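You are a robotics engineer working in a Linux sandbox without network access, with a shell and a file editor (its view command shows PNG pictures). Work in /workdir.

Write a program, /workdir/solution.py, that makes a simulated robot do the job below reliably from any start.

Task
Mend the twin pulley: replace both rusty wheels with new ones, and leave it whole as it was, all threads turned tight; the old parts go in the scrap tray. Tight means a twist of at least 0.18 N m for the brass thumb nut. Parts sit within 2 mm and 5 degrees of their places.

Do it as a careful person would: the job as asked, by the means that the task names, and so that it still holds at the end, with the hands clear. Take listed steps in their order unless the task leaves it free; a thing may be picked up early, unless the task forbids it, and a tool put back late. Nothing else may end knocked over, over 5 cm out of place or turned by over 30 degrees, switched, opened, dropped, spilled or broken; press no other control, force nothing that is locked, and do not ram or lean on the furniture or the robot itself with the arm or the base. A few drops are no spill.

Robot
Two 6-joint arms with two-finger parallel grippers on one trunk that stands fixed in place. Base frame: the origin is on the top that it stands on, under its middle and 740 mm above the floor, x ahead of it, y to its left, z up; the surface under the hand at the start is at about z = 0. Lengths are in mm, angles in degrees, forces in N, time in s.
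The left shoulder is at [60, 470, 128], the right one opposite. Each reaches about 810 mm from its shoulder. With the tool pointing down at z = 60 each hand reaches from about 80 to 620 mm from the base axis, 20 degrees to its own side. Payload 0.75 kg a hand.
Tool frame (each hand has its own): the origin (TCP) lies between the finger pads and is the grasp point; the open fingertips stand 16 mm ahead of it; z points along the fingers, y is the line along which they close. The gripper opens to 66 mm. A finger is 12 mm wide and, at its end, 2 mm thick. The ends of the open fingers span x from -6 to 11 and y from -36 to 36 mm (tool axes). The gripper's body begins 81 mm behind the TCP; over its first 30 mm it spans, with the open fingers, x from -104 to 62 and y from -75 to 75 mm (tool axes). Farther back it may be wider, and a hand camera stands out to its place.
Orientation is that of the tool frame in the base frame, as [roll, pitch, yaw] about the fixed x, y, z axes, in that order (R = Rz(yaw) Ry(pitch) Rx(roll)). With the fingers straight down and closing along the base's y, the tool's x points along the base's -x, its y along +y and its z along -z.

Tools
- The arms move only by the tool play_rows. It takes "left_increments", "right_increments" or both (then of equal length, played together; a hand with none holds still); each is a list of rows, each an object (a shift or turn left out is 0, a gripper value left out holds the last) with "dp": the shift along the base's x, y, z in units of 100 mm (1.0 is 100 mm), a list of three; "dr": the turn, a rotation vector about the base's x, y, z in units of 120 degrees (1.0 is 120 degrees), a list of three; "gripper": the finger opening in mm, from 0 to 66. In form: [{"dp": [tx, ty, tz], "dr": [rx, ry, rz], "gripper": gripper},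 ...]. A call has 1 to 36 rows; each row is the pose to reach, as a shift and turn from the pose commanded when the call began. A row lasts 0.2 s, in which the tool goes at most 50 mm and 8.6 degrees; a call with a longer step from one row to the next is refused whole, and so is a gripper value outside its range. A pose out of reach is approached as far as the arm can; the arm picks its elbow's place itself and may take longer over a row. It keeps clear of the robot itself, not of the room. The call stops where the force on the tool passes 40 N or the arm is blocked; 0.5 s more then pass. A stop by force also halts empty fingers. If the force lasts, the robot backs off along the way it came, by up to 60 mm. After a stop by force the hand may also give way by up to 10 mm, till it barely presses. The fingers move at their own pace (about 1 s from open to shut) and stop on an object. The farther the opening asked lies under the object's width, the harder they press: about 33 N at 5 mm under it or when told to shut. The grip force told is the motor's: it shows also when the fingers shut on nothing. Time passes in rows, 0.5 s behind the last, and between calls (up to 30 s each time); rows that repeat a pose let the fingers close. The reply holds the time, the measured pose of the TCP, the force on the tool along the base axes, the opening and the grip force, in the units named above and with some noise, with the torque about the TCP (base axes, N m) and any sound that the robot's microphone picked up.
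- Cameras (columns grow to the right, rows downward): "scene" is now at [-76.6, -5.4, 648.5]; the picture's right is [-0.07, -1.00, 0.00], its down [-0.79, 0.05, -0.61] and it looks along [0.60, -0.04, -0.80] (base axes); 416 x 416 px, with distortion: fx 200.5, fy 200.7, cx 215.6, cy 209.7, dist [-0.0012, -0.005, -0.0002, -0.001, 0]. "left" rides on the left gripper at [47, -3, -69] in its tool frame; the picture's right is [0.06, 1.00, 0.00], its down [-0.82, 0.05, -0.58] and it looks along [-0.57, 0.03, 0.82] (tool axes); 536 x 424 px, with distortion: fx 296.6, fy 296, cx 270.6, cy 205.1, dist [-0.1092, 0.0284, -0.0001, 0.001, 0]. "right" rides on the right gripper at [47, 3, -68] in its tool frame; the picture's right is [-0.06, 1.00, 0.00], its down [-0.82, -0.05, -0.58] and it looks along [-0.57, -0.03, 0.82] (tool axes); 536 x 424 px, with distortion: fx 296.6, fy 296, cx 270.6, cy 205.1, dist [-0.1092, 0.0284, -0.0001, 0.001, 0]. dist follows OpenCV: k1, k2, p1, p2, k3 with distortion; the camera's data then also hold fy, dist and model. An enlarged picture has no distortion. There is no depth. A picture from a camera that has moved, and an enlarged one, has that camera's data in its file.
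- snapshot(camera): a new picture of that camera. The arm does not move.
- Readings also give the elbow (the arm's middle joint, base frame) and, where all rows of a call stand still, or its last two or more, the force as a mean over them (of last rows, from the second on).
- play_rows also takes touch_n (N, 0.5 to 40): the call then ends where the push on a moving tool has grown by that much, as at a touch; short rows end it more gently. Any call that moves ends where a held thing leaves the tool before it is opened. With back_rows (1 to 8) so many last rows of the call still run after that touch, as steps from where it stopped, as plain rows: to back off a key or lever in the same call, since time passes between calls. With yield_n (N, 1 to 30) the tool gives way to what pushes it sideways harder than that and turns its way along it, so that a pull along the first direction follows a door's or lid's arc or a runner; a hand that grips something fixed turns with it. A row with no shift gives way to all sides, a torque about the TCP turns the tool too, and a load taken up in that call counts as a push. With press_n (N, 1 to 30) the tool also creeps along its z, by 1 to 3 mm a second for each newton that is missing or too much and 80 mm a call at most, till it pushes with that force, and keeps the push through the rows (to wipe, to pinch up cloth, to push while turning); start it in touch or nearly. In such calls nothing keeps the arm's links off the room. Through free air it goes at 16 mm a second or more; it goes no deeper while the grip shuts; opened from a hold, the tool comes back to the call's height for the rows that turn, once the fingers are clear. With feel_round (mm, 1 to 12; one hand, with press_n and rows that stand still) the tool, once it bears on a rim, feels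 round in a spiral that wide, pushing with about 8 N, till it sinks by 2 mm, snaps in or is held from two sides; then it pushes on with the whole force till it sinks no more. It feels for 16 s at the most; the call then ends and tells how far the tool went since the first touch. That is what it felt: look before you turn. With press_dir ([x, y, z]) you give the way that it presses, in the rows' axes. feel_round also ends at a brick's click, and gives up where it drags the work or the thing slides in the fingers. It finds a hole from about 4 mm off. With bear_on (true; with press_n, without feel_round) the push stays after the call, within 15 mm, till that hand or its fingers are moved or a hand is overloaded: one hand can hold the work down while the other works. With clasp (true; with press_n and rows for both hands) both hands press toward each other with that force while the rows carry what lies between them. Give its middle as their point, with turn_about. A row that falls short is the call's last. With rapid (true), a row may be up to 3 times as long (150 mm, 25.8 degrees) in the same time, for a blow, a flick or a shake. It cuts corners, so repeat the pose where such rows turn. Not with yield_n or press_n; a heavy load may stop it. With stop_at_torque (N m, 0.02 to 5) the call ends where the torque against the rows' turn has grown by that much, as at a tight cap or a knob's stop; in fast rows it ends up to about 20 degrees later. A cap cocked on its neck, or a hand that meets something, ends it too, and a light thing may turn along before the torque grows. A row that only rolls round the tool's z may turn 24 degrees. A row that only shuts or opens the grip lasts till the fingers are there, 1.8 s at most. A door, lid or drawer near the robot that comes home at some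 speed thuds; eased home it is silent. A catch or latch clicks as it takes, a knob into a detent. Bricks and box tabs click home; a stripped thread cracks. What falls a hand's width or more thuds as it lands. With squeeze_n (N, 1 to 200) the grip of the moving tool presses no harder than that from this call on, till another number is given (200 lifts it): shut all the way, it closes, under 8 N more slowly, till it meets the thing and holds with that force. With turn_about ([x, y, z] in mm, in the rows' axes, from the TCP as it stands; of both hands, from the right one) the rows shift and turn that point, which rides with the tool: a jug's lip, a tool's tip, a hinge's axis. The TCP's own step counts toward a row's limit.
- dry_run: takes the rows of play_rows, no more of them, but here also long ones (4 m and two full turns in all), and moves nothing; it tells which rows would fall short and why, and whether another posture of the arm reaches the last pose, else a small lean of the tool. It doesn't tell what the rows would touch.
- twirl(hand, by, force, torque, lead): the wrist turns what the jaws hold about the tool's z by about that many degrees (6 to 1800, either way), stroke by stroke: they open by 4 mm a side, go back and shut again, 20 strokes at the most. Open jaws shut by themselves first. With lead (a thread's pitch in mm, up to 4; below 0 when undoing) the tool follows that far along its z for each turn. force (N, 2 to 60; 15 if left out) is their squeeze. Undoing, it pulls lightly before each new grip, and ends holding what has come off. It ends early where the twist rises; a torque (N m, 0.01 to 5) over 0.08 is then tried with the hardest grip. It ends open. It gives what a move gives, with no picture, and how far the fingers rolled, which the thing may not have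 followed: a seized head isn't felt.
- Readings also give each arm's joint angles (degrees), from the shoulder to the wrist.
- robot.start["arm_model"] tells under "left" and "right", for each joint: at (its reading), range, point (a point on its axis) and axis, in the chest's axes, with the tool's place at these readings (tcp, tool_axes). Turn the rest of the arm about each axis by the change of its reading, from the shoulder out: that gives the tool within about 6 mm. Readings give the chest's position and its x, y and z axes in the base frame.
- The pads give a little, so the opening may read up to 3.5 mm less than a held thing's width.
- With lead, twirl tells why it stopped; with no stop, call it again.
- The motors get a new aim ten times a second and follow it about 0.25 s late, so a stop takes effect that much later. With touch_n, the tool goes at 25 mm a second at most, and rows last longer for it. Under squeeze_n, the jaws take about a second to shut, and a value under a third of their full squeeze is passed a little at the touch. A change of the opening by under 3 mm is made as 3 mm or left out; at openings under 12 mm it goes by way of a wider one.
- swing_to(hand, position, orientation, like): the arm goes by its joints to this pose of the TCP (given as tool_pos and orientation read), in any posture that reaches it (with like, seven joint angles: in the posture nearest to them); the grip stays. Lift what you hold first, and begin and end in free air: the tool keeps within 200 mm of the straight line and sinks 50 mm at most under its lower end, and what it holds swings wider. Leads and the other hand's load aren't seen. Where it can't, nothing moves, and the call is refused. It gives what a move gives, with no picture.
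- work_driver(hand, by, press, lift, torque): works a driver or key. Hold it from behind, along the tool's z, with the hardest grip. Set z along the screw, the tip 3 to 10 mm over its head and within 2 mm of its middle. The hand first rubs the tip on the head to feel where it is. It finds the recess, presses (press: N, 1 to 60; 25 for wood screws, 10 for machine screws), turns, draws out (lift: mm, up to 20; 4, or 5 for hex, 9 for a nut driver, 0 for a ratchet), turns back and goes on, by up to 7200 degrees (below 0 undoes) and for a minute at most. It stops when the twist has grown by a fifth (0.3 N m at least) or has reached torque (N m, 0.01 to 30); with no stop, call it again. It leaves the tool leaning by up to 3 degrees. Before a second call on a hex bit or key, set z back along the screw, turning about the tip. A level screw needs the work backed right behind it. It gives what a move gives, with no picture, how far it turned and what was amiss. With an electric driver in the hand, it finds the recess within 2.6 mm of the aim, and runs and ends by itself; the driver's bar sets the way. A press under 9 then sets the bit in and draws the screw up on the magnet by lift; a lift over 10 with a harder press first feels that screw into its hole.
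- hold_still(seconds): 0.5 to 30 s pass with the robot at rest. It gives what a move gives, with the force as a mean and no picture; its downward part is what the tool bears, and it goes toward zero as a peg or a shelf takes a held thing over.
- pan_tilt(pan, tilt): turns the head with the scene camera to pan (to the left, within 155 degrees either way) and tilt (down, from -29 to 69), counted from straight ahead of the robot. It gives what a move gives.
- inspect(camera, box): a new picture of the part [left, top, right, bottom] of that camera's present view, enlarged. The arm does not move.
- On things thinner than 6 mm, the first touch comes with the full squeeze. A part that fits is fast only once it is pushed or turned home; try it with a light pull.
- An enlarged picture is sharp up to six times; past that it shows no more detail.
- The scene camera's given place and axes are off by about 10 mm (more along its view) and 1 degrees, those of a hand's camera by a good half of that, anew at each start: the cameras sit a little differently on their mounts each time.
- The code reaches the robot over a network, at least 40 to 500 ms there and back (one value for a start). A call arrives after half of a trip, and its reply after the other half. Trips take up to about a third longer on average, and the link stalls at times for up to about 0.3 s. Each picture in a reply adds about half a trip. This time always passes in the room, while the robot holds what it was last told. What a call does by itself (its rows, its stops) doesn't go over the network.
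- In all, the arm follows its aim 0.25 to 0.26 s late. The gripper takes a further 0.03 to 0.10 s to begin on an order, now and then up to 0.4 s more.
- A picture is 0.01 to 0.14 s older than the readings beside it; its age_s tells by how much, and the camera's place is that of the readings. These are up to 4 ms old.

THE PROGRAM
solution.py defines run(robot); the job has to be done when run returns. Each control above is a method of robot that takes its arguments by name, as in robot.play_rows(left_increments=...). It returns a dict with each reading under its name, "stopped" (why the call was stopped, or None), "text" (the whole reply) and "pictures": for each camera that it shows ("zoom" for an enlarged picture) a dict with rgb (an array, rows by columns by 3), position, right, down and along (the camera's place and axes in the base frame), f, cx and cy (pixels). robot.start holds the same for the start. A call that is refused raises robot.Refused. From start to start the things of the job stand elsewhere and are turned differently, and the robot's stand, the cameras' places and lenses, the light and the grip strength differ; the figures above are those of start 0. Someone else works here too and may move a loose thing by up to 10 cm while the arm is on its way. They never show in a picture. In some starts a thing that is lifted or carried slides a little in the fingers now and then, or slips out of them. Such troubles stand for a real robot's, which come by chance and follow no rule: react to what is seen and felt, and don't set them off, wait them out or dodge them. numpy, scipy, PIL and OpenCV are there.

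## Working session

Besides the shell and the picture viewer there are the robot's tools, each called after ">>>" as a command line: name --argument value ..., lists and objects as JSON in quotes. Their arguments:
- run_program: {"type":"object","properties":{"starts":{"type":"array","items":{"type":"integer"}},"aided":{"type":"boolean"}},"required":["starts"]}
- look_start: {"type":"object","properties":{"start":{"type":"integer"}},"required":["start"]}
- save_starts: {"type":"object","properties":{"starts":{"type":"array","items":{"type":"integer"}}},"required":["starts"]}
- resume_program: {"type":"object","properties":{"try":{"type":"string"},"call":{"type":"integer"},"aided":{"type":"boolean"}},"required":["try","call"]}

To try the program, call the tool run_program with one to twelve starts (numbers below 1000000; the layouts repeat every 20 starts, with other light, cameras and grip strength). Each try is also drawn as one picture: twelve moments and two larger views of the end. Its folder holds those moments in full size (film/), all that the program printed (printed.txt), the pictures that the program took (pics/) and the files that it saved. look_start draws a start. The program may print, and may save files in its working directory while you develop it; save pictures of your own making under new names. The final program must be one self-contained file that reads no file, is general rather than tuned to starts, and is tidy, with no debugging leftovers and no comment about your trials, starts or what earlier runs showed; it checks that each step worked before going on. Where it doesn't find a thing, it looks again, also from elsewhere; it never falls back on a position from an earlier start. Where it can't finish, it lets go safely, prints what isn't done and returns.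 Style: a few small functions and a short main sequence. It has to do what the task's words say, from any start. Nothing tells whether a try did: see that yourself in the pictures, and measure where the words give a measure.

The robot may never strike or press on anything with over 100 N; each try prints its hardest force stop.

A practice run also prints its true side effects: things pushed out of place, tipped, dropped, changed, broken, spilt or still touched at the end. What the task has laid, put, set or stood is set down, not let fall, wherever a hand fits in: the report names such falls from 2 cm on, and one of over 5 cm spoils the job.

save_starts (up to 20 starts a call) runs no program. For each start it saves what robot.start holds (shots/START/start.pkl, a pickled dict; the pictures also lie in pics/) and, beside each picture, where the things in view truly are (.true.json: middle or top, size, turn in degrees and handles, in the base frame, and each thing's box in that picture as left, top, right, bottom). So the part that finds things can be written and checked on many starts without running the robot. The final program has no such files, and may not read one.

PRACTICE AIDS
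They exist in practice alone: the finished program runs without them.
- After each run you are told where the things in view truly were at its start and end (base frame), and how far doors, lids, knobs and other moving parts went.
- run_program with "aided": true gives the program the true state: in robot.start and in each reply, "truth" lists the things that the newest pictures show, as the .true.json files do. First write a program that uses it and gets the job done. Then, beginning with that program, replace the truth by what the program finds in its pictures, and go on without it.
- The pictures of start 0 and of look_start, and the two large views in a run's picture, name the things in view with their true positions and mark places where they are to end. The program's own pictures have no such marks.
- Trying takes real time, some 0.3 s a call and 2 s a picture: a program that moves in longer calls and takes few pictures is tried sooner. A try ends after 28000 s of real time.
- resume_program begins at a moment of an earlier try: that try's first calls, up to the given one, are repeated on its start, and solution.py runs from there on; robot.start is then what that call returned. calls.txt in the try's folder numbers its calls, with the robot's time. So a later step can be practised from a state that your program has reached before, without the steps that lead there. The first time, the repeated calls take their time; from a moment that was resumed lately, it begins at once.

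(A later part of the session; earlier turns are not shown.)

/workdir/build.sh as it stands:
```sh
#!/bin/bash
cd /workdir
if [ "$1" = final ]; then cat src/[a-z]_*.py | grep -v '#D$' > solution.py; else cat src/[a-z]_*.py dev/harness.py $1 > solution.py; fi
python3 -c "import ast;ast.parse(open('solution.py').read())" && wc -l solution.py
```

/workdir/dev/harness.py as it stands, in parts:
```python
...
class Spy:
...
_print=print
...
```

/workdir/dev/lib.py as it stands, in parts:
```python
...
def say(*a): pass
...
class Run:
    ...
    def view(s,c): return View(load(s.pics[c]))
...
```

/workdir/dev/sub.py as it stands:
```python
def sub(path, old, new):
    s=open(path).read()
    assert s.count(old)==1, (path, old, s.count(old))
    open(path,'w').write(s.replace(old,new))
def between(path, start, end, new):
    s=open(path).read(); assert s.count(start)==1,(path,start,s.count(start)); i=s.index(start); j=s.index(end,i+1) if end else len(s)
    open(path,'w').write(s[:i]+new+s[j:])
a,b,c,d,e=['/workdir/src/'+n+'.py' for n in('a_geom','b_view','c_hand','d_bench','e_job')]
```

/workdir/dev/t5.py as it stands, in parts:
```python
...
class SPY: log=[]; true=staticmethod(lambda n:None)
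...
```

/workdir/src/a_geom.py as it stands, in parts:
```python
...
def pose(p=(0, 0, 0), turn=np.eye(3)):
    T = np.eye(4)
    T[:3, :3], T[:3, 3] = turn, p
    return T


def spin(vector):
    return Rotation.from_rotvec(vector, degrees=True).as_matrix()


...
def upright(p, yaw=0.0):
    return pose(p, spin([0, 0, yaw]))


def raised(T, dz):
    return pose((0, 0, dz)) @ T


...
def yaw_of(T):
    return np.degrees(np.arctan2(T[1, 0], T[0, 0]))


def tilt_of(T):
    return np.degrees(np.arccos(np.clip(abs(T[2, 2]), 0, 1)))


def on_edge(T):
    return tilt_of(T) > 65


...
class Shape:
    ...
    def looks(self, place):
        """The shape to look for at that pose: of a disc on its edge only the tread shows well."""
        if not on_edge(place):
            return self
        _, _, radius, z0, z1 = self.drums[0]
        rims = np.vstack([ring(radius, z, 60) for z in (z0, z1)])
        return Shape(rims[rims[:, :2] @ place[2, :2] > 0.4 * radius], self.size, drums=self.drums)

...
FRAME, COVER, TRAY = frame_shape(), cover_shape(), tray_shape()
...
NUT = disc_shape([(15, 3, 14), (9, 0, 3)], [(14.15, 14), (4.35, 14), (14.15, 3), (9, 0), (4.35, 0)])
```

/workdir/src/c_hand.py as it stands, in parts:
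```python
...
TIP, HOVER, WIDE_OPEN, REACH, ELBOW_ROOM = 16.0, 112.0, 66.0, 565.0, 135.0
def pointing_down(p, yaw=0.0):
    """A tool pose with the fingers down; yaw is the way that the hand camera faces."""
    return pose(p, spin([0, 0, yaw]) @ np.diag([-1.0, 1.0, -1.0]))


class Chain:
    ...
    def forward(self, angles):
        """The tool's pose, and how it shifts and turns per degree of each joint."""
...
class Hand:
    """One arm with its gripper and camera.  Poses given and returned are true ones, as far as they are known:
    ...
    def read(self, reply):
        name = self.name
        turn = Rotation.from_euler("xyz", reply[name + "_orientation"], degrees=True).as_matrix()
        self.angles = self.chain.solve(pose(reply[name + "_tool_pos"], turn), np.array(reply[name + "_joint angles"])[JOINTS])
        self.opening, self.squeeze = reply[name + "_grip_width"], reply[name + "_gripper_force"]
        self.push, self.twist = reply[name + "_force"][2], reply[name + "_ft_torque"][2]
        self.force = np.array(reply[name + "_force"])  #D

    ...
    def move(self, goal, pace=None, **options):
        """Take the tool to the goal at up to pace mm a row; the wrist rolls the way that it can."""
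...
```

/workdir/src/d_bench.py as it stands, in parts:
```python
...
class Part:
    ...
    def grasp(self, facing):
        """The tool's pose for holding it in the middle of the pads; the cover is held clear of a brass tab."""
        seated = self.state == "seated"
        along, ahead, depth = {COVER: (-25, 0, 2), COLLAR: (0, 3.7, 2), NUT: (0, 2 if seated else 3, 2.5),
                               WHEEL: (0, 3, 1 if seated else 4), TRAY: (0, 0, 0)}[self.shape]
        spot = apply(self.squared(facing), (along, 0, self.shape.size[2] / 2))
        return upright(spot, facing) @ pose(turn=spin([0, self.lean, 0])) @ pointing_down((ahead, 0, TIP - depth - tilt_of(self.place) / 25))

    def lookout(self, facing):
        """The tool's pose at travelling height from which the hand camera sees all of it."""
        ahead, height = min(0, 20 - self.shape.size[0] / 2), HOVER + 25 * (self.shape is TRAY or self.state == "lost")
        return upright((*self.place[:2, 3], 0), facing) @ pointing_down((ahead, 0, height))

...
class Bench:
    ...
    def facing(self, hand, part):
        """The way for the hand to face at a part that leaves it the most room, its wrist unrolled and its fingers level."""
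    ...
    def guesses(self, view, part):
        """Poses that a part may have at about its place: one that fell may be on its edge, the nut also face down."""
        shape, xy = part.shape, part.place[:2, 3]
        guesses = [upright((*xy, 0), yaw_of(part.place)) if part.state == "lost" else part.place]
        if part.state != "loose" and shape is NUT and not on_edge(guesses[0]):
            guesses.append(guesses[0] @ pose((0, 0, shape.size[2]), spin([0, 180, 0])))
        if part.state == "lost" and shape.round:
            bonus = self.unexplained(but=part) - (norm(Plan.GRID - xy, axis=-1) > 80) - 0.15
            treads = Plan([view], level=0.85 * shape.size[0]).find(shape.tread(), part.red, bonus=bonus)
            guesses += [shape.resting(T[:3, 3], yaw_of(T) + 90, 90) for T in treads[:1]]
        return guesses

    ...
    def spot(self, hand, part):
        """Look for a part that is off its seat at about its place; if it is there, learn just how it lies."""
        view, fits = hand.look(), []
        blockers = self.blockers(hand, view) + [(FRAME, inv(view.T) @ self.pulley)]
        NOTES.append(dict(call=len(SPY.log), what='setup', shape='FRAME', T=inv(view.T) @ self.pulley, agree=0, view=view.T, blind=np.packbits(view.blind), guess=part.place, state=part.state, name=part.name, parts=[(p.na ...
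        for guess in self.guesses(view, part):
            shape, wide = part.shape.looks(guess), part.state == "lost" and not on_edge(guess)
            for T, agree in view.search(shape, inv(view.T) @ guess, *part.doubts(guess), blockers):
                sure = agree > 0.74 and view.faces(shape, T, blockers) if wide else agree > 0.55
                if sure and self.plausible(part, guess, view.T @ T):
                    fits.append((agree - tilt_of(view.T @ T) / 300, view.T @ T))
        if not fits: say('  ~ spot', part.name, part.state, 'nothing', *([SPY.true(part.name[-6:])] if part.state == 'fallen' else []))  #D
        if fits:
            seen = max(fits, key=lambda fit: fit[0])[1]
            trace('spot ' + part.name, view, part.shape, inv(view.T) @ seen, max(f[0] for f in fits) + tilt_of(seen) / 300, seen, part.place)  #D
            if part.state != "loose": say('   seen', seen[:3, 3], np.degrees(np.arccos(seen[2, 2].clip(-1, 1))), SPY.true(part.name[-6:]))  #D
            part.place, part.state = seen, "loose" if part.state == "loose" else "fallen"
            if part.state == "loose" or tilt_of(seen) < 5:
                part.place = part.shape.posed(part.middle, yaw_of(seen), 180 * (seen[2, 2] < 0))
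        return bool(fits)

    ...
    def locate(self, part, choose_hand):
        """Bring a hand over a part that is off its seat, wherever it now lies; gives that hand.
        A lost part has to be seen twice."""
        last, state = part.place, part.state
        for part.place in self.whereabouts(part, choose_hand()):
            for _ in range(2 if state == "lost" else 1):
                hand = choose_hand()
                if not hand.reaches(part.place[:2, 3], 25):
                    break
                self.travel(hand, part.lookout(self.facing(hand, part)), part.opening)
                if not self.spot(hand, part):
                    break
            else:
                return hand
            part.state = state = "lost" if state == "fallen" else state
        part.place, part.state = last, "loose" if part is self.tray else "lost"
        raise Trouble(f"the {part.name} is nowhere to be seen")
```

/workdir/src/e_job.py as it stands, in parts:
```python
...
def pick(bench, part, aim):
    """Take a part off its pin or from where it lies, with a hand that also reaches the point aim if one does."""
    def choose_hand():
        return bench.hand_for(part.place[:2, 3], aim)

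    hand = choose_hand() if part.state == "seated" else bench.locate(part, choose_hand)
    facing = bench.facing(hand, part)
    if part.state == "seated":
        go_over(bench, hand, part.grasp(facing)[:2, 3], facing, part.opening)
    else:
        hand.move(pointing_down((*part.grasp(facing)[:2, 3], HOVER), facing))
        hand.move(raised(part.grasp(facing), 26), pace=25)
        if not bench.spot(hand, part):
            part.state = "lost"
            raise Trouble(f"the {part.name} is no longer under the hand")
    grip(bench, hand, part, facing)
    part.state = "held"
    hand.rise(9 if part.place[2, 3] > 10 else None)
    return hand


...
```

View /workdir/dev/m.png

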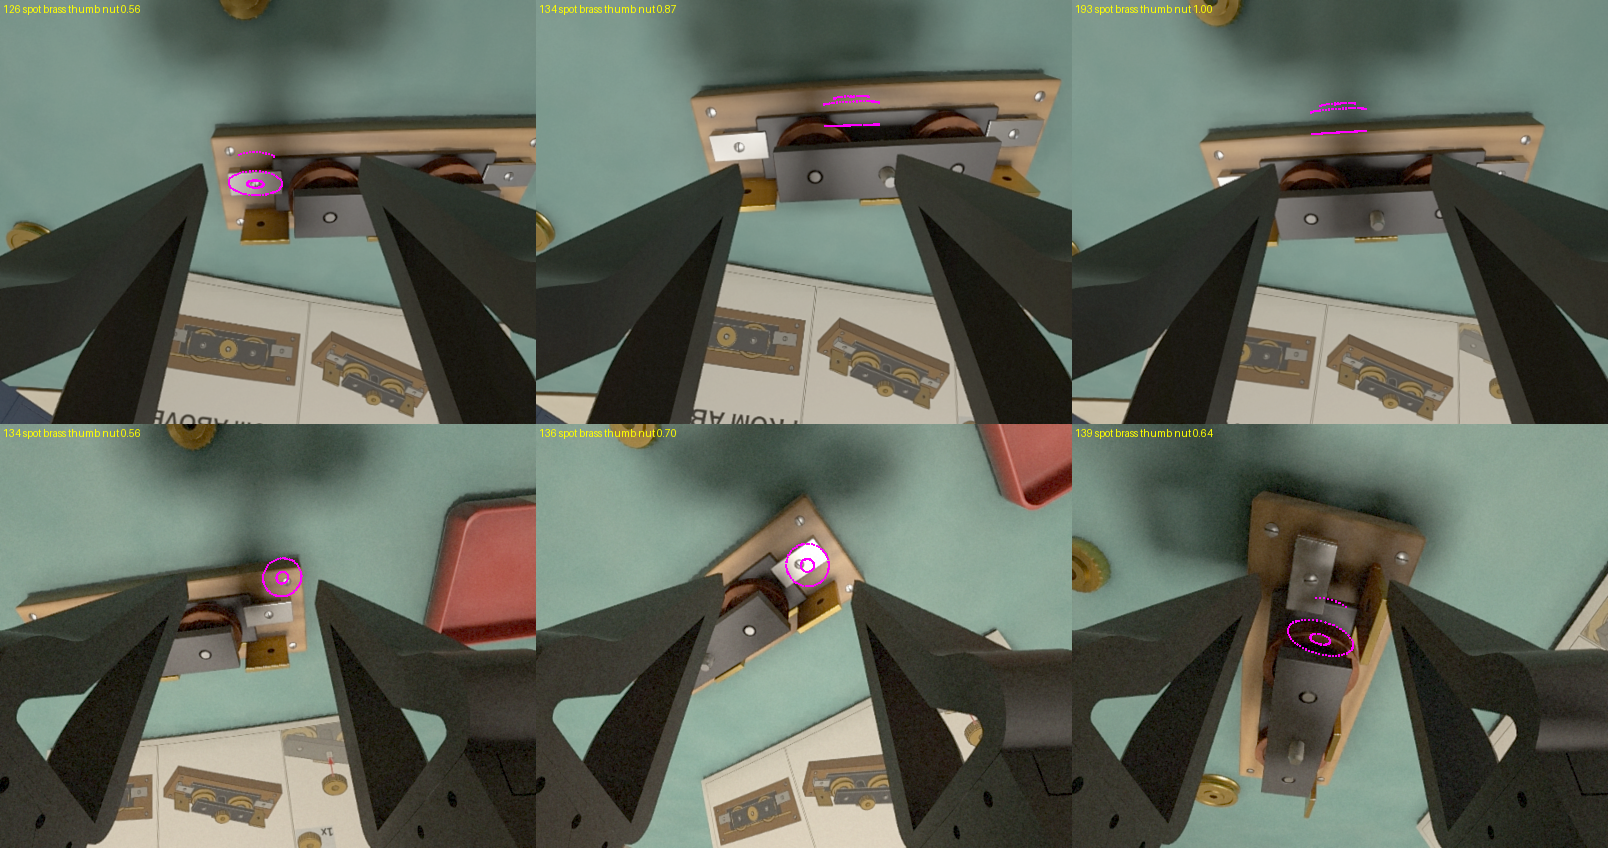

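```bash
cd /workdir && python3 - <<'EOF'
exec(open('/workdir/dev/sub.py').read())
sub(d,'''        guesses = [upright((*xy, 0), yaw_of(part.place)) if part.state == "lost" else part.place]
        if part.state != "loose" and shape is NUT and not on_edge(guesses[0]):
            guesses.append(guesses[0] @ pose((0, 0, shape.size[2]), spin([0, 180, 0])))
''','''        guesses = [] if part.state == "lost" else [part.place]
        if part.state == "lost" or on_edge(part.place):
            guesses.append(upright((*xy, 0), yaw_of(part.place)))
        if part.state != "loose" and shape is NUT:
            guesses.append(guesses[-1] @ pose((0, 0, shape.size[2]), spin([0, 180, 0])))
''')
sub(d,'''            shape, wide = part.shape.looks(guess), part.state == "lost" and not on_edge(guess)
''','''            shape, wide = part.shape.looks(guess), (part.state == "lost" or on_edge(part.place)) and not on_edge(guess)
''')
sub(d,'''fits.append((agree - tilt_of(view.T @ T) / 300, view.T @ T))''','''fits.append((agree - tilt_of(view.T @ T) / 300 + 0.06 * (guess[2, 2] < -0.5), view.T @ T))''')
sub(d,'''        ahead, height = min(0, 20 - self.shape.size[0] / 2), HOVER + 25 * (self.shape is TRAY or self.state == "lost")
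''','''        lost = self.state == "lost"
        ahead, height = min(-20 * lost, 20 - self.shape.size[0] / 2), HOVER + 25 * (lost or self.shape is TRAY)
''')
sub(d,'''part.lookout(self.facing(hand, part)), part.opening)''','''part.lookout(self.facing(hand, part)), WIDE_OPEN if part.state == "lost" else part.opening)''')
sub(e,'''        hand.move(pointing_down((*part.grasp(facing)[:2, 3], HOVER), facing))
''','''        hand.move(raised(part.grasp(facing), HOVER - part.grasp(facing)[2, 3]), opening=part.opening)
''')
EOF
cat > dev/x_drop.py <<'EOF'

# artificial drops, to practise the recovery
_drive=Hand.drive; _rng=None
def drive(self,path,pressing=False,**options):
    global _rng
    if _rng is None: _rng=np.random.default_rng(int(abs(self.robot.start['pictures']['scene']['position'][0])*1000+abs(self.robot.start['pictures']['scene']['position'][1])*77))
    a,b=self.chain.forward(path[0])[0],self.chain.forward(path[-1])[0]
    if self.part and self.part.state=='held' and len(path)>=7 and (norm((a-b)[:2,3])>80 or b[2,3]-a[2,3]>35 and _rng.random()<.6) and getattr(self.part,'drops',0)<2 and _rng.random()<DROP*(1.6 if self.part.shape is NUT else 1):
        self.part.drops=getattr(self.part,'drops',0)+1
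        SPY.drop=(int(_rng.integers(1,min(len(path),36)-2)),self.opening)
    _drive(self,path,pressing,**options)
Hand.drive=drive; DROP=0.3
_get=Spy.__getattr__
def _ga(s,name):
    if name=='drop': return None
    call=_get(s,name)
    if name!='play_rows' or not s.drop: return call
    def dropping(**k):
        (n,w),s.drop=s.drop,None
        key=[a for a in k if 'increments' in a][0]; rows=[dict(r) for r in k[key][:n+3]]
        rows[n]['gripper']=min(66,w+14); rows+=[dict(rows[-1],gripper=min(66,w+14))]*1+[dict(rows[-1],gripper=0)]; k[key]=rows[:36]
        r=dict(call(**k)); r['stopped']='DROPPED on purpose'; return r
    return dropping
Spy.__getattr__=_ga
_persist=persist; GONE=[]; _said=[]
def print(*a):
    say('PRINT',*a)
    if 'slipped' not in str(a[0]): _print(f'[{len(SPY.log)}]',str(a[0])[:60],*a[1:])
def persist(bench,step,*parts):
    if len(SPY.log)>1500: return False
    if any(p in GONE for p in parts): return True
    if _persist(bench,step,*parts): return True
    lost=[p for p in bench.parts if p.state in('lost','fallen')]+[p for p in parts]
    print('GAVE UP',step.__name__,[p.name for p in lost]); GONE.extend(lost); bench.parts=[p for p in bench.parts if p not in lost or p.state=='seated']
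    for p in lost: p.state='seated' if p.state=='seated' else 'scrapped'
    return step.__name__ in('set_aside','scrap','put_on') and not any(p.state=='seated' for p in lost) or step.__name__=='unscrew' and parts[0].state!='seated'
EOF
./build.sh dev/x_drop.py; python3 dev/t5.py 019_start139 018_start129; cat dev/drops.py
```

```text
1375 solution.py
10
019139 412 collar [] FALSE e92 a0.86 tilt90/0 z11
019139 416 collar [(7, 90)] OK  e3 a0.80 tilt90/90 z12
019139 433 collar [(21, 90)] OK  e2 a1.00 tilt90/90 z11
019139 441 collar [] FALSE e93 a0.77 tilt90/0 z12
018129 225  wheel [(98, 0)] OK  e3 a0.87 tilt0/0 z3
018129 437 mb nut [(4, 180)] OK  e2 a0.97 tilt180/180 z9
exec(open('/workdir/dev/lib.py').read())
np.set_printoptions(precision=0)
# every loss: where the hand was, where the part came to rest
for d in sys.argv[1:]:
  R=Run(d); P=[t['centre'] for t in R.start['truth'] if 'nut' in t['name']][0]
  for l in open(R.dir+'/say.txt'):
    if 'slipped' not in l: continue
    c=int(l[1:l.index(']')]); name=l.split('the ')[1].split(' slipped')[0]; h=l.split()[-2]
    pos=R.log[c-1][2][h+'_tool_pos']; last=None; res=[]
    for i in range(c,min(c+8,len(R.log))):
        s=[(t['centre'],t['tilt']) for t in R.log[i][2].get('truth',[]) if name[-5:] in t['name'] and (name[-5:]!='wheel' or name[:3] in t['name']) and 'centre' in t]
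        if s: res=s
    res=sorted(res,key=lambda s:norm(np.array(s[0][:2])-pos[:2]))
    print(d[-3:],c,name,'hand',np.array(pos[:2])-P[:2],'->',[(np.array(a)-(*P[:2],0),b) for a,b in res])
```

>>> run_program --starts '[140,141,142,143,144,145,146,147,148,149,152,154]' --aided true

```text
start 140: the program ran to its end; ended at 1127 s after 757 calls; force stops 0; side effects: sp rusty0 was dropped, not set down; picture: runs/020_start140/film.png
truly, at the start (base frame, mm): new wheel middle [276.0, -268.0, 6.0], turned -166.0 degrees; new wheel middle [141.0, -208.0, 6.0], turned -126.0 degrees; pulley cover plate middle [290.0, -80.0, 53.0], turned -90.0 degrees; brass thumb nut middle [290.0, -80.0, 64.0], turned -90.0 degrees; rusty wheel middle [290.0, -40.0, 34.0], turned -90.0 degrees; rusty wheel middle [290.0, -120.0, 34.0], turned -90.0 degrees; scrap tray top [280.0, 230.0, 4.0], turned -90.0 degrees; leaflet middle [529.0, -85.0, 133.0], turned -88.0 degrees; scrap tray middle [280.0, 230.0, 14.0], turned -90.0 degrees
truly, at the end (base frame, mm): new wheel middle [290.0, -120.0, 34.0], turned -112.0 degrees; steel collar middle [290.0, -40.0, 44.0], turned -93.0 degrees; new wheel middle [290.0, -40.0, 34.0], turned -76.0 degrees; pulley cover plate middle [311.0, -183.0, 41.0], turned -2.0 degrees; brass thumb nut middle [290.0, -80.0, 64.0], turned -32.0 degrees; rusty wheel middle [286.0, 197.0, 22.0], turned -94.0 degrees; rusty wheel middle [284.0, 193.0, 10.0], turned -106.0 degrees; scrap tray top [279.0, 230.0, 4.0], turned -90.0 degrees; scrap tray middle [279.0, 230.0, 14.0], turned -90.0 degrees
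[188] the cover plate is nowhere to be seen
[226] the cover plate is nowhere to be seen
[226] GAVE UP set_aside ['cover plate', 'cover plate']
[416] the rusty wheel is nowhere to be seen
[442] the rusty wheel is nowhere to be seen
[442] GAVE UP scrap ['rusty wheel', 'rusty wheel']
[572] the brass thumb nut is no longer under the hand
[755] the brass thumb nut is tightened with 0.42 N m

start 141: the program ran to its end; ended at 1244 s after 783 calls; force stops 0; side effects: none; picture: runs/020_start141/film.png
truly, at the start (base frame, mm): new wheel middle [301.0, -316.0, 6.0], turned 97.0 degrees; new wheel middle [221.0, -216.0, 6.0], turned 111.0 degrees; pulley cover plate middle [290.0, 20.0, 53.0], turned -90.0 degrees; brass thumb nut middle [290.0, 20.0, 64.0], turned -90.0 degrees; rusty wheel middle [290.0, 60.0, 34.0], turned -90.0 degrees; rusty wheel middle [290.0, -20.0, 34.0], turned -90.0 degrees; scrap tray top [280.0, 330.0, 4.0], turned -90.0 degrees; scrap tray middle [280.0, 330.0, 14.0], turned -90.0 degrees; leaflet middle [569.0, -46.0, 133.0], turned -91.0 degrees
truly, at the end (base frame, mm): new wheel middle [290.0, -20.0, 34.0], turned 150.0 degrees; steel collar middle [461.0, 71.0, 11.0], turned -41.0 degrees; new wheel middle [290.0, 60.0, 34.0], turned 105.0 degrees; pulley cover plate middle [290.0, 20.0, 53.0], turned -90.0 degrees; brass thumb nut middle [290.0, 20.0, 63.0], turned -33.0 degrees; rusty wheel middle [272.0, 371.0, 10.0], turned -89.0 degrees; rusty wheel middle [266.0, 296.0, 10.0], turned -42.0 degrees; scrap tray top [274.0, 330.0, 4.0], turned -91.0 degrees; scrap tray middle [274.0, 330.0, 14.0], turned -91.0 degrees
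[224] the steel collar is nowhere to be seen
[253] the steel collar is nowhere to be seen
[253] GAVE UP set_aside ['steel collar', 'steel collar']
[458] the new wheel is no longer under the hand
[552] the steel collar is nowhere to be seen
[552] GAVE UP put_on ['steel collar', 'steel collar']
[781] the brass thumb nut is tightened with 0.39 N m

start 142: the program ran to its end; ended at 882 s after 674 calls; force stops 5, the hardest at 48 N; side effects: none; picture: runs/020_start142/film.png
truly, at the start (base frame, mm): new wheel middle [295.0, -340.0, 6.0], turned -172.0 degrees; new wheel middle [226.0, -261.0, 6.0], turned 148.0 degrees; pulley cover plate middle [240.0, -30.0, 53.0], turned -90.0 degrees; brass thumb nut middle [240.0, -30.0, 64.0], turned -90.0 degrees; rusty wheel middle [240.0, 10.0, 34.0], turned -90.0 degrees; rusty wheel middle [240.0, -70.0, 34.0], turned -90.0 degrees; scrap tray top [230.0, 280.0, 4.0], turned -90.0 degrees; leaflet middle [515.0, -62.0, 133.0], turned -74.0 degrees; scrap tray middle [230.0, 280.0, 14.0], turned -90.0 degrees
truly, at the end (base frame, mm): new wheel middle [240.0, -70.0, 34.0], turned -112.0 degrees; steel collar middle [247.0, 107.0, 11.0], turned -66.0 degrees; new wheel middle [240.0, 10.0, 34.0], turned -172.0 degrees; steel collar middle [240.0, -70.0, 44.0], turned -92.0 degrees; pulley cover plate middle [240.0, -30.0, 53.0], turned -90.0 degrees; brass thumb nut middle [240.0, -30.0, 63.0], turned 116.0 degrees; rusty wheel middle [228.0, 318.0, 10.0], turned -93.0 degrees; rusty wheel middle [232.0, 231.0, 10.0], turned -131.0 degrees; scrap tray top [231.0, 280.0, 4.0], turned -87.0 degrees; scrap tray middle [231.0, 280.0, 14.0], turned -87.0 degrees
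[235] the left arm was stopped in row 2 (left hand): the force on 
[244] the left arm was stopped in row 2 (left hand): the force on 
[254] the left arm was stopped in row 2 (left hand): the force on 
[263] the left arm was stopped in row 2 (left hand): the force on 
[273] the left arm was stopped in row 2 (left hand): the force on 
[273] GAVE UP set_aside ['steel collar', 'steel collar']
[672] the brass thumb nut is tightened with 0.33 N m

start 143: the program ran to its end; ended at 1148 s after 803 calls; force stops 6, the hardest at 55 N; side effects: none; picture: runs/020_start143/film.png
truly, at the start (base frame, mm): new wheel middle [137.0, -105.0, 6.0], turned 121.0 degrees; new wheel middle [261.0, -276.0, 6.0], turned -115.0 degrees; pulley cover plate middle [240.0, -80.0, 53.0], turned -90.0 degrees; brass thumb nut middle [240.0, -80.0, 64.0], turned -90.0 degrees; rusty wheel middle [240.0, -40.0, 34.0], turned -90.0 degrees; rusty wheel middle [240.0, -120.0, 34.0], turned -90.0 degrees; scrap tray top [230.0, 230.0, 4.0], turned -90.0 degrees; leaflet middle [502.0, -30.0, 133.0], turned -95.0 degrees; scrap tray middle [230.0, 230.0, 14.0], turned -90.0 degrees
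truly, at the end (base frame, mm): new wheel middle [240.0, -40.0, 34.0], turned 164.0 degrees; steel collar middle [220.0, -73.0, 30.0], turned -100.0 degrees; new wheel middle [240.0, -120.0, 34.0], turned -39.0 degrees; steel collar middle [240.0, -120.0, 44.0], turned -105.0 degrees; pulley cover plate middle [240.0, -80.0, 53.0], turned -90.0 degrees; brass thumb nut middle [240.0, -80.0, 63.0], turned -27.0 degrees; rusty wheel middle [230.0, 272.0, 10.0], turned -90.0 degrees; rusty wheel middle [238.0, 192.0, 10.0], turned -112.0 degrees; scrap tray top [229.0, 230.0, 4.0], turned -90.0 degrees; scrap tray middle [229.0, 230.0, 14.0], turned -90.0 degrees
[200] the right arm was stopped in row 4 (right hand): the force o
[207] the right arm was stopped in row 4 (right hand): the force o
[214] the right arm was stopped in row 4 (right hand): the force o
[221] the right arm was stopped in row 4 (right hand): the force o
[228] the right arm was stopped in row 4 (right hand): the force o
[235] the right arm was stopped in row 4 (right hand): the force o
[235] GAVE UP set_aside ['steel collar', 'steel collar']
[263] the rusty wheel is no longer under the hand
[801] the brass thumb nut is tightened with 0.33 N m

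start 144: the program ran to its end; ended at 1260 s after 1021 calls; force stops 0; side effects: sp collar0 on the floor; sp rusty0 was dropped, not set down; sp rusty1 was dropped, not set down; picture: runs/020_start144/film.png
truly, at the start (base frame, mm): new wheel middle [405.0, -347.0, 6.0], turned -100.0 degrees; new wheel middle [141.0, -304.0, 6.0], turned 153.0 degrees; pulley cover plate middle [340.0, -30.0, 53.0], turned -90.0 degrees; brass thumb nut middle [340.0, -30.0, 64.0], turned -90.0 degrees; rusty wheel middle [340.0, 10.0, 34.0], turned -90.0 degrees; rusty wheel middle [340.0, -70.0, 34.0], turned -90.0 degrees; scrap tray top [330.0, 280.0, 4.0], turned -90.0 degrees; leaflet middle [592.0, -55.0, 133.0], turned -107.0 degrees; scrap tray middle [330.0, 280.0, 14.0], turned -90.0 degrees
truly, at the end (base frame, mm): new wheel middle [340.0, -70.0, 34.0], turned -29.0 degrees; new wheel middle [340.0, 10.0, 34.0], turned -177.0 degrees; steel collar middle [340.0, -70.0, 44.0], turned 105.0 degrees; pulley cover plate middle [340.0, -30.0, 53.0], turned -90.0 degrees; brass thumb nut middle [340.0, -30.0, 63.0], turned -143.0 degrees; rusty wheel middle [323.0, 319.0, 22.0], turned -87.0 degrees; rusty wheel middle [330.0, 303.0, 10.0], turned -152.0 degrees; scrap tray top [330.0, 280.0, 4.0], turned -90.0 degrees; scrap tray middle [330.0, 280.0, 14.0], turned -90.0 degrees
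[291] the steel collar is nowhere to be seen
[363] the steel collar is nowhere to be seen
[363] GAVE UP set_aside ['steel collar', 'steel collar']
[453] the rusty wheel is nowhere to be seen
[479] the rusty wheel is nowhere to be seen
[479] GAVE UP scrap ['rusty wheel', 'rusty wheel']
[1019] the brass thumb nut is tightened with 0.51 N m

start 145: the program ran to its end; ended at 937 s after 751 calls; force stops 0; side effects: sp rusty0 was dropped, not set down; sp rusty1 was dropped, not set down; picture: runs/020_start145/film.png
truly, at the start (base frame, mm): new wheel middle [189.0, -32.0, 6.0], turned 54.0 degrees; new wheel middle [295.0, -272.0, 6.0], turned -42.0 degrees; pulley cover plate middle [290.0, 20.0, 53.0], turned -90.0 degrees; brass thumb nut middle [290.0, 20.0, 64.0], turned -90.0 degrees; rusty wheel middle [290.0, 60.0, 34.0], turned -90.0 degrees; rusty wheel middle [290.0, -20.0, 34.0], turned -90.0 degrees; scrap tray top [280.0, 330.0, 4.0], turned -90.0 degrees; scrap tray middle [280.0, 330.0, 14.0], turned -90.0 degrees; leaflet middle [541.0, 55.0, 133.0], turned -83.0 degrees
truly, at the end (base frame, mm): new wheel middle [290.0, 60.0, 34.0], turned 15.0 degrees; new wheel middle [290.0, -20.0, 34.0], turned 22.0 degrees; steel collar middle [290.0, -20.0, 44.0], turned -87.0 degrees; pulley cover plate middle [290.0, 20.0, 53.0], turned -90.0 degrees; brass thumb nut middle [290.0, 20.0, 63.0], turned -10.0 degrees; rusty wheel middle [283.0, 382.0, 10.0], turned -91.0 degrees; rusty wheel middle [281.0, 319.0, 10.0], turned -88.0 degrees; scrap tray top [280.0, 330.0, 4.0], turned -90.0 degrees; scrap tray middle [280.0, 330.0, 14.0], turned -90.0 degrees
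[309] the rusty wheel is nowhere to be seen
[749] the brass thumb nut is tightened with 0.44 N m

start 146: the program ran to its end; ended at 955 s after 813 calls; force stops 0; side effects: none; picture: runs/020_start146/film.png
truly, at the start (base frame, mm): new wheel middle [363.0, -149.0, 6.0], turned -42.0 degrees; new wheel middle [154.0, 27.0, 6.0], turned 163.0 degrees; pulley cover plate middle [340.0, 70.0, 53.0], turned -90.0 degrees; brass thumb nut middle [340.0, 70.0, 64.0], turned -90.0 degrees; rusty wheel middle [340.0, 110.0, 34.0], turned -90.0 degrees; rusty wheel middle [340.0, 30.0, 34.0], turned -90.0 degrees; scrap tray top [330.0, 380.0, 4.0], turned -90.0 degrees; leaflet middle [535.0, -43.0, 133.0], turned -89.0 degrees; scrap tray middle [330.0, 380.0, 14.0], turned -90.0 degrees
truly, at the end (base frame, mm): new wheel middle [340.0, 30.0, 34.0], turned -13.0 degrees; new wheel middle [340.0, 110.0, 34.0], turned 22.0 degrees; pulley cover plate middle [340.0, 70.0, 53.0], turned -90.0 degrees; brass thumb nut middle [340.0, 70.0, 63.0], turned 153.0 degrees; rusty wheel middle [330.0, 424.0, 10.0], turned -91.0 degrees; rusty wheel middle [331.0, 342.0, 10.0], turned -90.0 degrees; scrap tray top [330.0, 380.0, 4.0], turned -90.0 degrees; scrap tray middle [330.0, 380.0, 14.0], turned -90.0 degrees
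[811] the brass thumb nut is tightened with 0.36 N m

start 147: the program ran to its end; ended at 908 s after 733 calls; force stops 0; side effects: none; picture: runs/020_start147/film.png
truly, at the start (base frame, mm): new wheel middle [260.0, -345.0, 6.0], turned 161.0 degrees; new wheel middle [252.0, -155.0, 6.0], turned -140.0 degrees; pulley cover plate middle [290.0, 20.0, 53.0], turned -90.0 degrees; brass thumb nut middle [290.0, 20.0, 64.0], turned -90.0 degrees; rusty wheel middle [290.0, 60.0, 34.0], turned -90.0 degrees; rusty wheel middle [290.0, -20.0, 34.0], turned -90.0 degrees; scrap tray top [280.0, 330.0, 4.0], turned -90.0 degrees; leaflet middle [484.0, 54.0, 133.0], turned -90.0 degrees; scrap tray middle [280.0, 330.0, 14.0], turned -90.0 degrees
truly, at the end (base frame, mm): new wheel middle [290.0, -20.0, 34.0], turned -136.0 degrees; new wheel middle [290.0, 60.0, 34.0], turned 152.0 degrees; steel collar middle [290.0, -20.0, 44.0], turned -76.0 degrees; pulley cover plate middle [290.0, 20.0, 53.0], turned -90.0 degrees; brass thumb nut middle [290.0, 20.0, 63.0], turned -32.0 degrees; rusty wheel middle [280.0, 369.0, 10.0], turned 163.0 degrees; rusty wheel middle [282.0, 292.0, 10.0], turned -91.0 degrees; scrap tray top [280.0, 334.0, 4.0], turned -91.0 degrees; scrap tray middle [280.0, 334.0, 14.0], turned -91.0 degrees
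[731] the brass thumb nut is tightened with 0.33 N m

start 148: the program ran to its end; ended at 1156 s after 936 calls; force stops 0; side effects: sp rusty1 was dropped, not set down; picture: runs/020_start148/film.png
truly, at the start (base frame, mm): new wheel middle [127.0, -79.0, 6.0], turned -118.0 degrees; new wheel middle [205.0, -298.0, 6.0], turned -138.0 degrees; pulley cover plate middle [240.0, -80.0, 53.0], turned -90.0 degrees; brass thumb nut middle [240.0, -80.0, 64.0], turned -90.0 degrees; rusty wheel middle [240.0, -40.0, 34.0], turned -90.0 degrees; rusty wheel middle [240.0, -120.0, 34.0], turned -90.0 degrees; scrap tray top [230.0, 230.0, 4.0], turned -90.0 degrees; leaflet middle [531.0, -79.0, 133.0], turned -102.0 degrees; scrap tray middle [230.0, 230.0, 14.0], turned -90.0 degrees
truly, at the end (base frame, mm): new wheel middle [240.0, -40.0, 34.0], turned -106.0 degrees; new wheel middle [240.0, -120.0, 34.0], turned -89.0 degrees; pulley cover plate middle [240.0, -80.0, 53.0], turned -90.0 degrees; brass thumb nut middle [240.0, -80.0, 63.0], turned 144.0 degrees; rusty wheel middle [240.0, 180.0, 10.0], turned -91.0 degrees; rusty wheel middle [241.0, 259.0, 10.0], turned 145.0 degrees; scrap tray top [230.0, 230.0, 4.0], turned -90.0 degrees; scrap tray middle [230.0, 230.0, 14.0], turned -90.0 degrees; leaflet middle [531.0, -79.0, 133.0], turned -102.0 degrees
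[934] the brass thumb nut is tightened with 0.32 N m

start 149: the program ran to its end; ended at 886 s after 725 calls; force stops 0; side effects: sp rusty1 was dropped, not set down; picture: runs/020_start149/film.png
truly, at the start (base frame, mm): new wheel middle [328.0, -219.0, 6.0], turned 74.0 degrees; new wheel middle [260.0, -307.0, 6.0], turned 51.0 degrees; pulley cover plate middle [340.0, -30.0, 53.0], turned -90.0 degrees; brass thumb nut middle [340.0, -30.0, 64.0], turned -90.0 degrees; rusty wheel middle [340.0, 10.0, 34.0], turned -90.0 degrees; rusty wheel middle [340.0, -70.0, 34.0], turned -90.0 degrees; scrap tray top [330.0, 280.0, 4.0], turned -90.0 degrees; scrap tray middle [330.0, 280.0, 14.0], turned -90.0 degrees; leaflet middle [601.0, -37.0, 133.0], turned -100.0 degrees
truly, at the end (base frame, mm): new wheel middle [340.0, 10.0, 34.0], turned 127.0 degrees; steel collar middle [347.0, 65.0, 29.0], turned 136.0 degrees; new wheel middle [340.0, -70.0, 34.0], turned 104.0 degrees; steel collar middle [340.0, -70.0, 44.0], turned -105.0 degrees; pulley cover plate middle [340.0, -30.0, 53.0], turned -90.0 degrees; brass thumb nut middle [340.0, -30.0, 63.0], turned -30.0 degrees; rusty wheel middle [333.0, 243.0, 10.0], turned -83.0 degrees; rusty wheel middle [336.0, 335.0, 10.0], turned -139.0 degrees; scrap tray top [330.0, 280.0, 4.0], turned -90.0 degrees; scrap tray middle [330.0, 280.0, 14.0], turned -90.0 degrees
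[226] the steel collar is nowhere to be seen
[255] the steel collar is nowhere to be seen
[255] GAVE UP set_aside ['steel collar', 'steel collar']
[723] the brass thumb nut is tightened with 0.33 N m

start 152: the program ran to its end; ended at 1110 s after 809 calls; force stops 0; side effects: sp rusty0 was dropped, not set down; sp rusty1 was dropped, not set down; picture: runs/020_start152/film.png
truly, at the start (base frame, mm): new wheel middle [101.0, -112.0, 6.0], turned -149.0 degrees; new wheel middle [273.0, -162.0, 6.0], turned 130.0 degrees; pulley cover plate middle [340.0, 20.0, 53.0], turned -90.0 degrees; brass thumb nut middle [340.0, 20.0, 64.0], turned -90.0 degrees; rusty wheel middle [340.0, 60.0, 34.0], turned -90.0 degrees; rusty wheel middle [340.0, -20.0, 34.0], turned -90.0 degrees; scrap tray top [330.0, 330.0, 4.0], turned -90.0 degrees; scrap tray middle [330.0, 330.0, 14.0], turned -90.0 degrees; leaflet middle [601.0, 4.0, 133.0], turned -87.0 degrees
truly, at the end (base frame, mm): new wheel middle [340.0, 60.0, 34.0], turned 158.0 degrees; new wheel middle [340.0, -20.0, 34.0], turned 174.0 degrees; pulley cover plate middle [340.0, 20.0, 53.0], turned -90.0 degrees; brass thumb nut middle [340.0, 20.0, 63.0], turned -36.0 degrees; rusty wheel middle [332.0, 346.0, 22.0], turned -89.0 degrees; rusty wheel middle [334.0, 352.0, 10.0], turned -159.0 degrees; scrap tray top [330.0, 330.0, 4.0], turned -90.0 degrees; scrap tray middle [330.0, 330.0, 14.0], turned -90.0 degrees
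[346] the rusty wheel is nowhere to be seen
[372] the rusty wheel is nowhere to be seen
[372] GAVE UP scrap ['rusty wheel', 'rusty wheel']
[807] the brass thumb nut is tightened with 0.35 N m

start 154: the program ran to its end; ended at 955 s after 746 calls; force stops 23, the hardest at 57 N; side effects: sp rusty1 was dropped, not set down; picture: runs/020_start154/film.png
truly, at the start (base frame, mm): new wheel middle [427.0, -78.0, 6.0], turned -41.0 degrees; new wheel middle [357.0, -310.0, 6.0], turned 60.0 degrees; pulley cover plate middle [290.0, -30.0, 53.0], turned -90.0 degrees; brass thumb nut middle [290.0, -30.0, 64.0], turned -90.0 degrees; rusty wheel middle [290.0, 10.0, 34.0], turned -90.0 degrees; rusty wheel middle [290.0, -70.0, 34.0], turned -90.0 degrees; scrap tray top [280.0, 280.0, 4.0], turned -90.0 degrees; scrap tray middle [280.0, 280.0, 14.0], turned -90.0 degrees; leaflet middle [600.0, 42.0, 133.0], turned -84.0 degrees
truly, at the end (base frame, mm): new wheel middle [427.0, -78.0, 6.0], turned -41.0 degrees; steel collar middle [290.0, 10.0, 44.0], turned 178.0 degrees; new wheel middle [357.0, -310.0, 6.0], turned 60.0 degrees; steel collar middle [290.0, -70.0, 32.0], turned -90.0 degrees; pulley cover plate middle [226.0, -108.0, 4.0], turned -89.0 degrees; brass thumb nut middle [290.0, -30.0, 64.0], turned 85.0 degrees; rusty wheel middle [290.0, 10.0, 34.0], turned -90.0 degrees; rusty wheel middle [299.0, 267.0, 10.0], turned -29.0 degrees; scrap tray top [280.0, 280.0, 4.0], turned -90.0 degrees; scrap tray middle [280.0, 280.0, 14.0], turned -90.0 degrees
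[289] the left arm was stopped in row 9 (left hand): the force on 
[290] the left arm was stopped in row 8 (left hand): the force on 
[291] the left arm was stopped in row 8 (left hand): the force on 
[292] the left arm was stopped in row 8 (left hand): the force on 
[293] the left arm was stopped in row 9 (left hand): the force on 
[294] the left arm was stopped in row 9 (left hand): the force on 
[294] GAVE UP scrap ['rusty wheel', 'rusty wheel']
[295] the left arm was unable to get there
[297] the left arm was stopped in row 5 (left hand): the force on 
[299] the left arm was stopped in row 5 (left hand): the force on 
[301] the left arm was stopped in row 5 (left hand): the force on 
[303] the left arm was stopped in row 5 (left hand): the force on 
[305] the left arm was stopped in row 5 (left hand): the force on 
[307] the left arm was stopped in row 5 (left hand): the force on 
[307] GAVE UP put_on ['new wheel']
[309] the left arm was stopped in row 5 (left hand): the force on 
[311] the left arm was stopped in row 5 (left hand): the force on 
[313] the left arm was stopped in row 5 (left hand): the force on 
[315] the left arm was stopped in row 5 (left hand): the force on 
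[317] the left arm was stopped in row 5 (left hand): the force on 
[319] the left arm was stopped in row 5 (left hand): the force on 
[321] the left arm was stopped in row 5 (left hand): the force on 
[321] GAVE UP put_on ['new wheel']
[542] the right arm was stopped in row 2 (right hand): the force o
[550] the right arm was stopped in row 2 (right hand): the force o
[558] the right arm was stopped in row 2 (right hand): the force o
[566] the right arm was stopped in row 2 (right hand): the force o
[566] GAVE UP put_on ['cover plate', 'cover plate']
[744] the brass thumb nut is tightened with 0.47 N m
```

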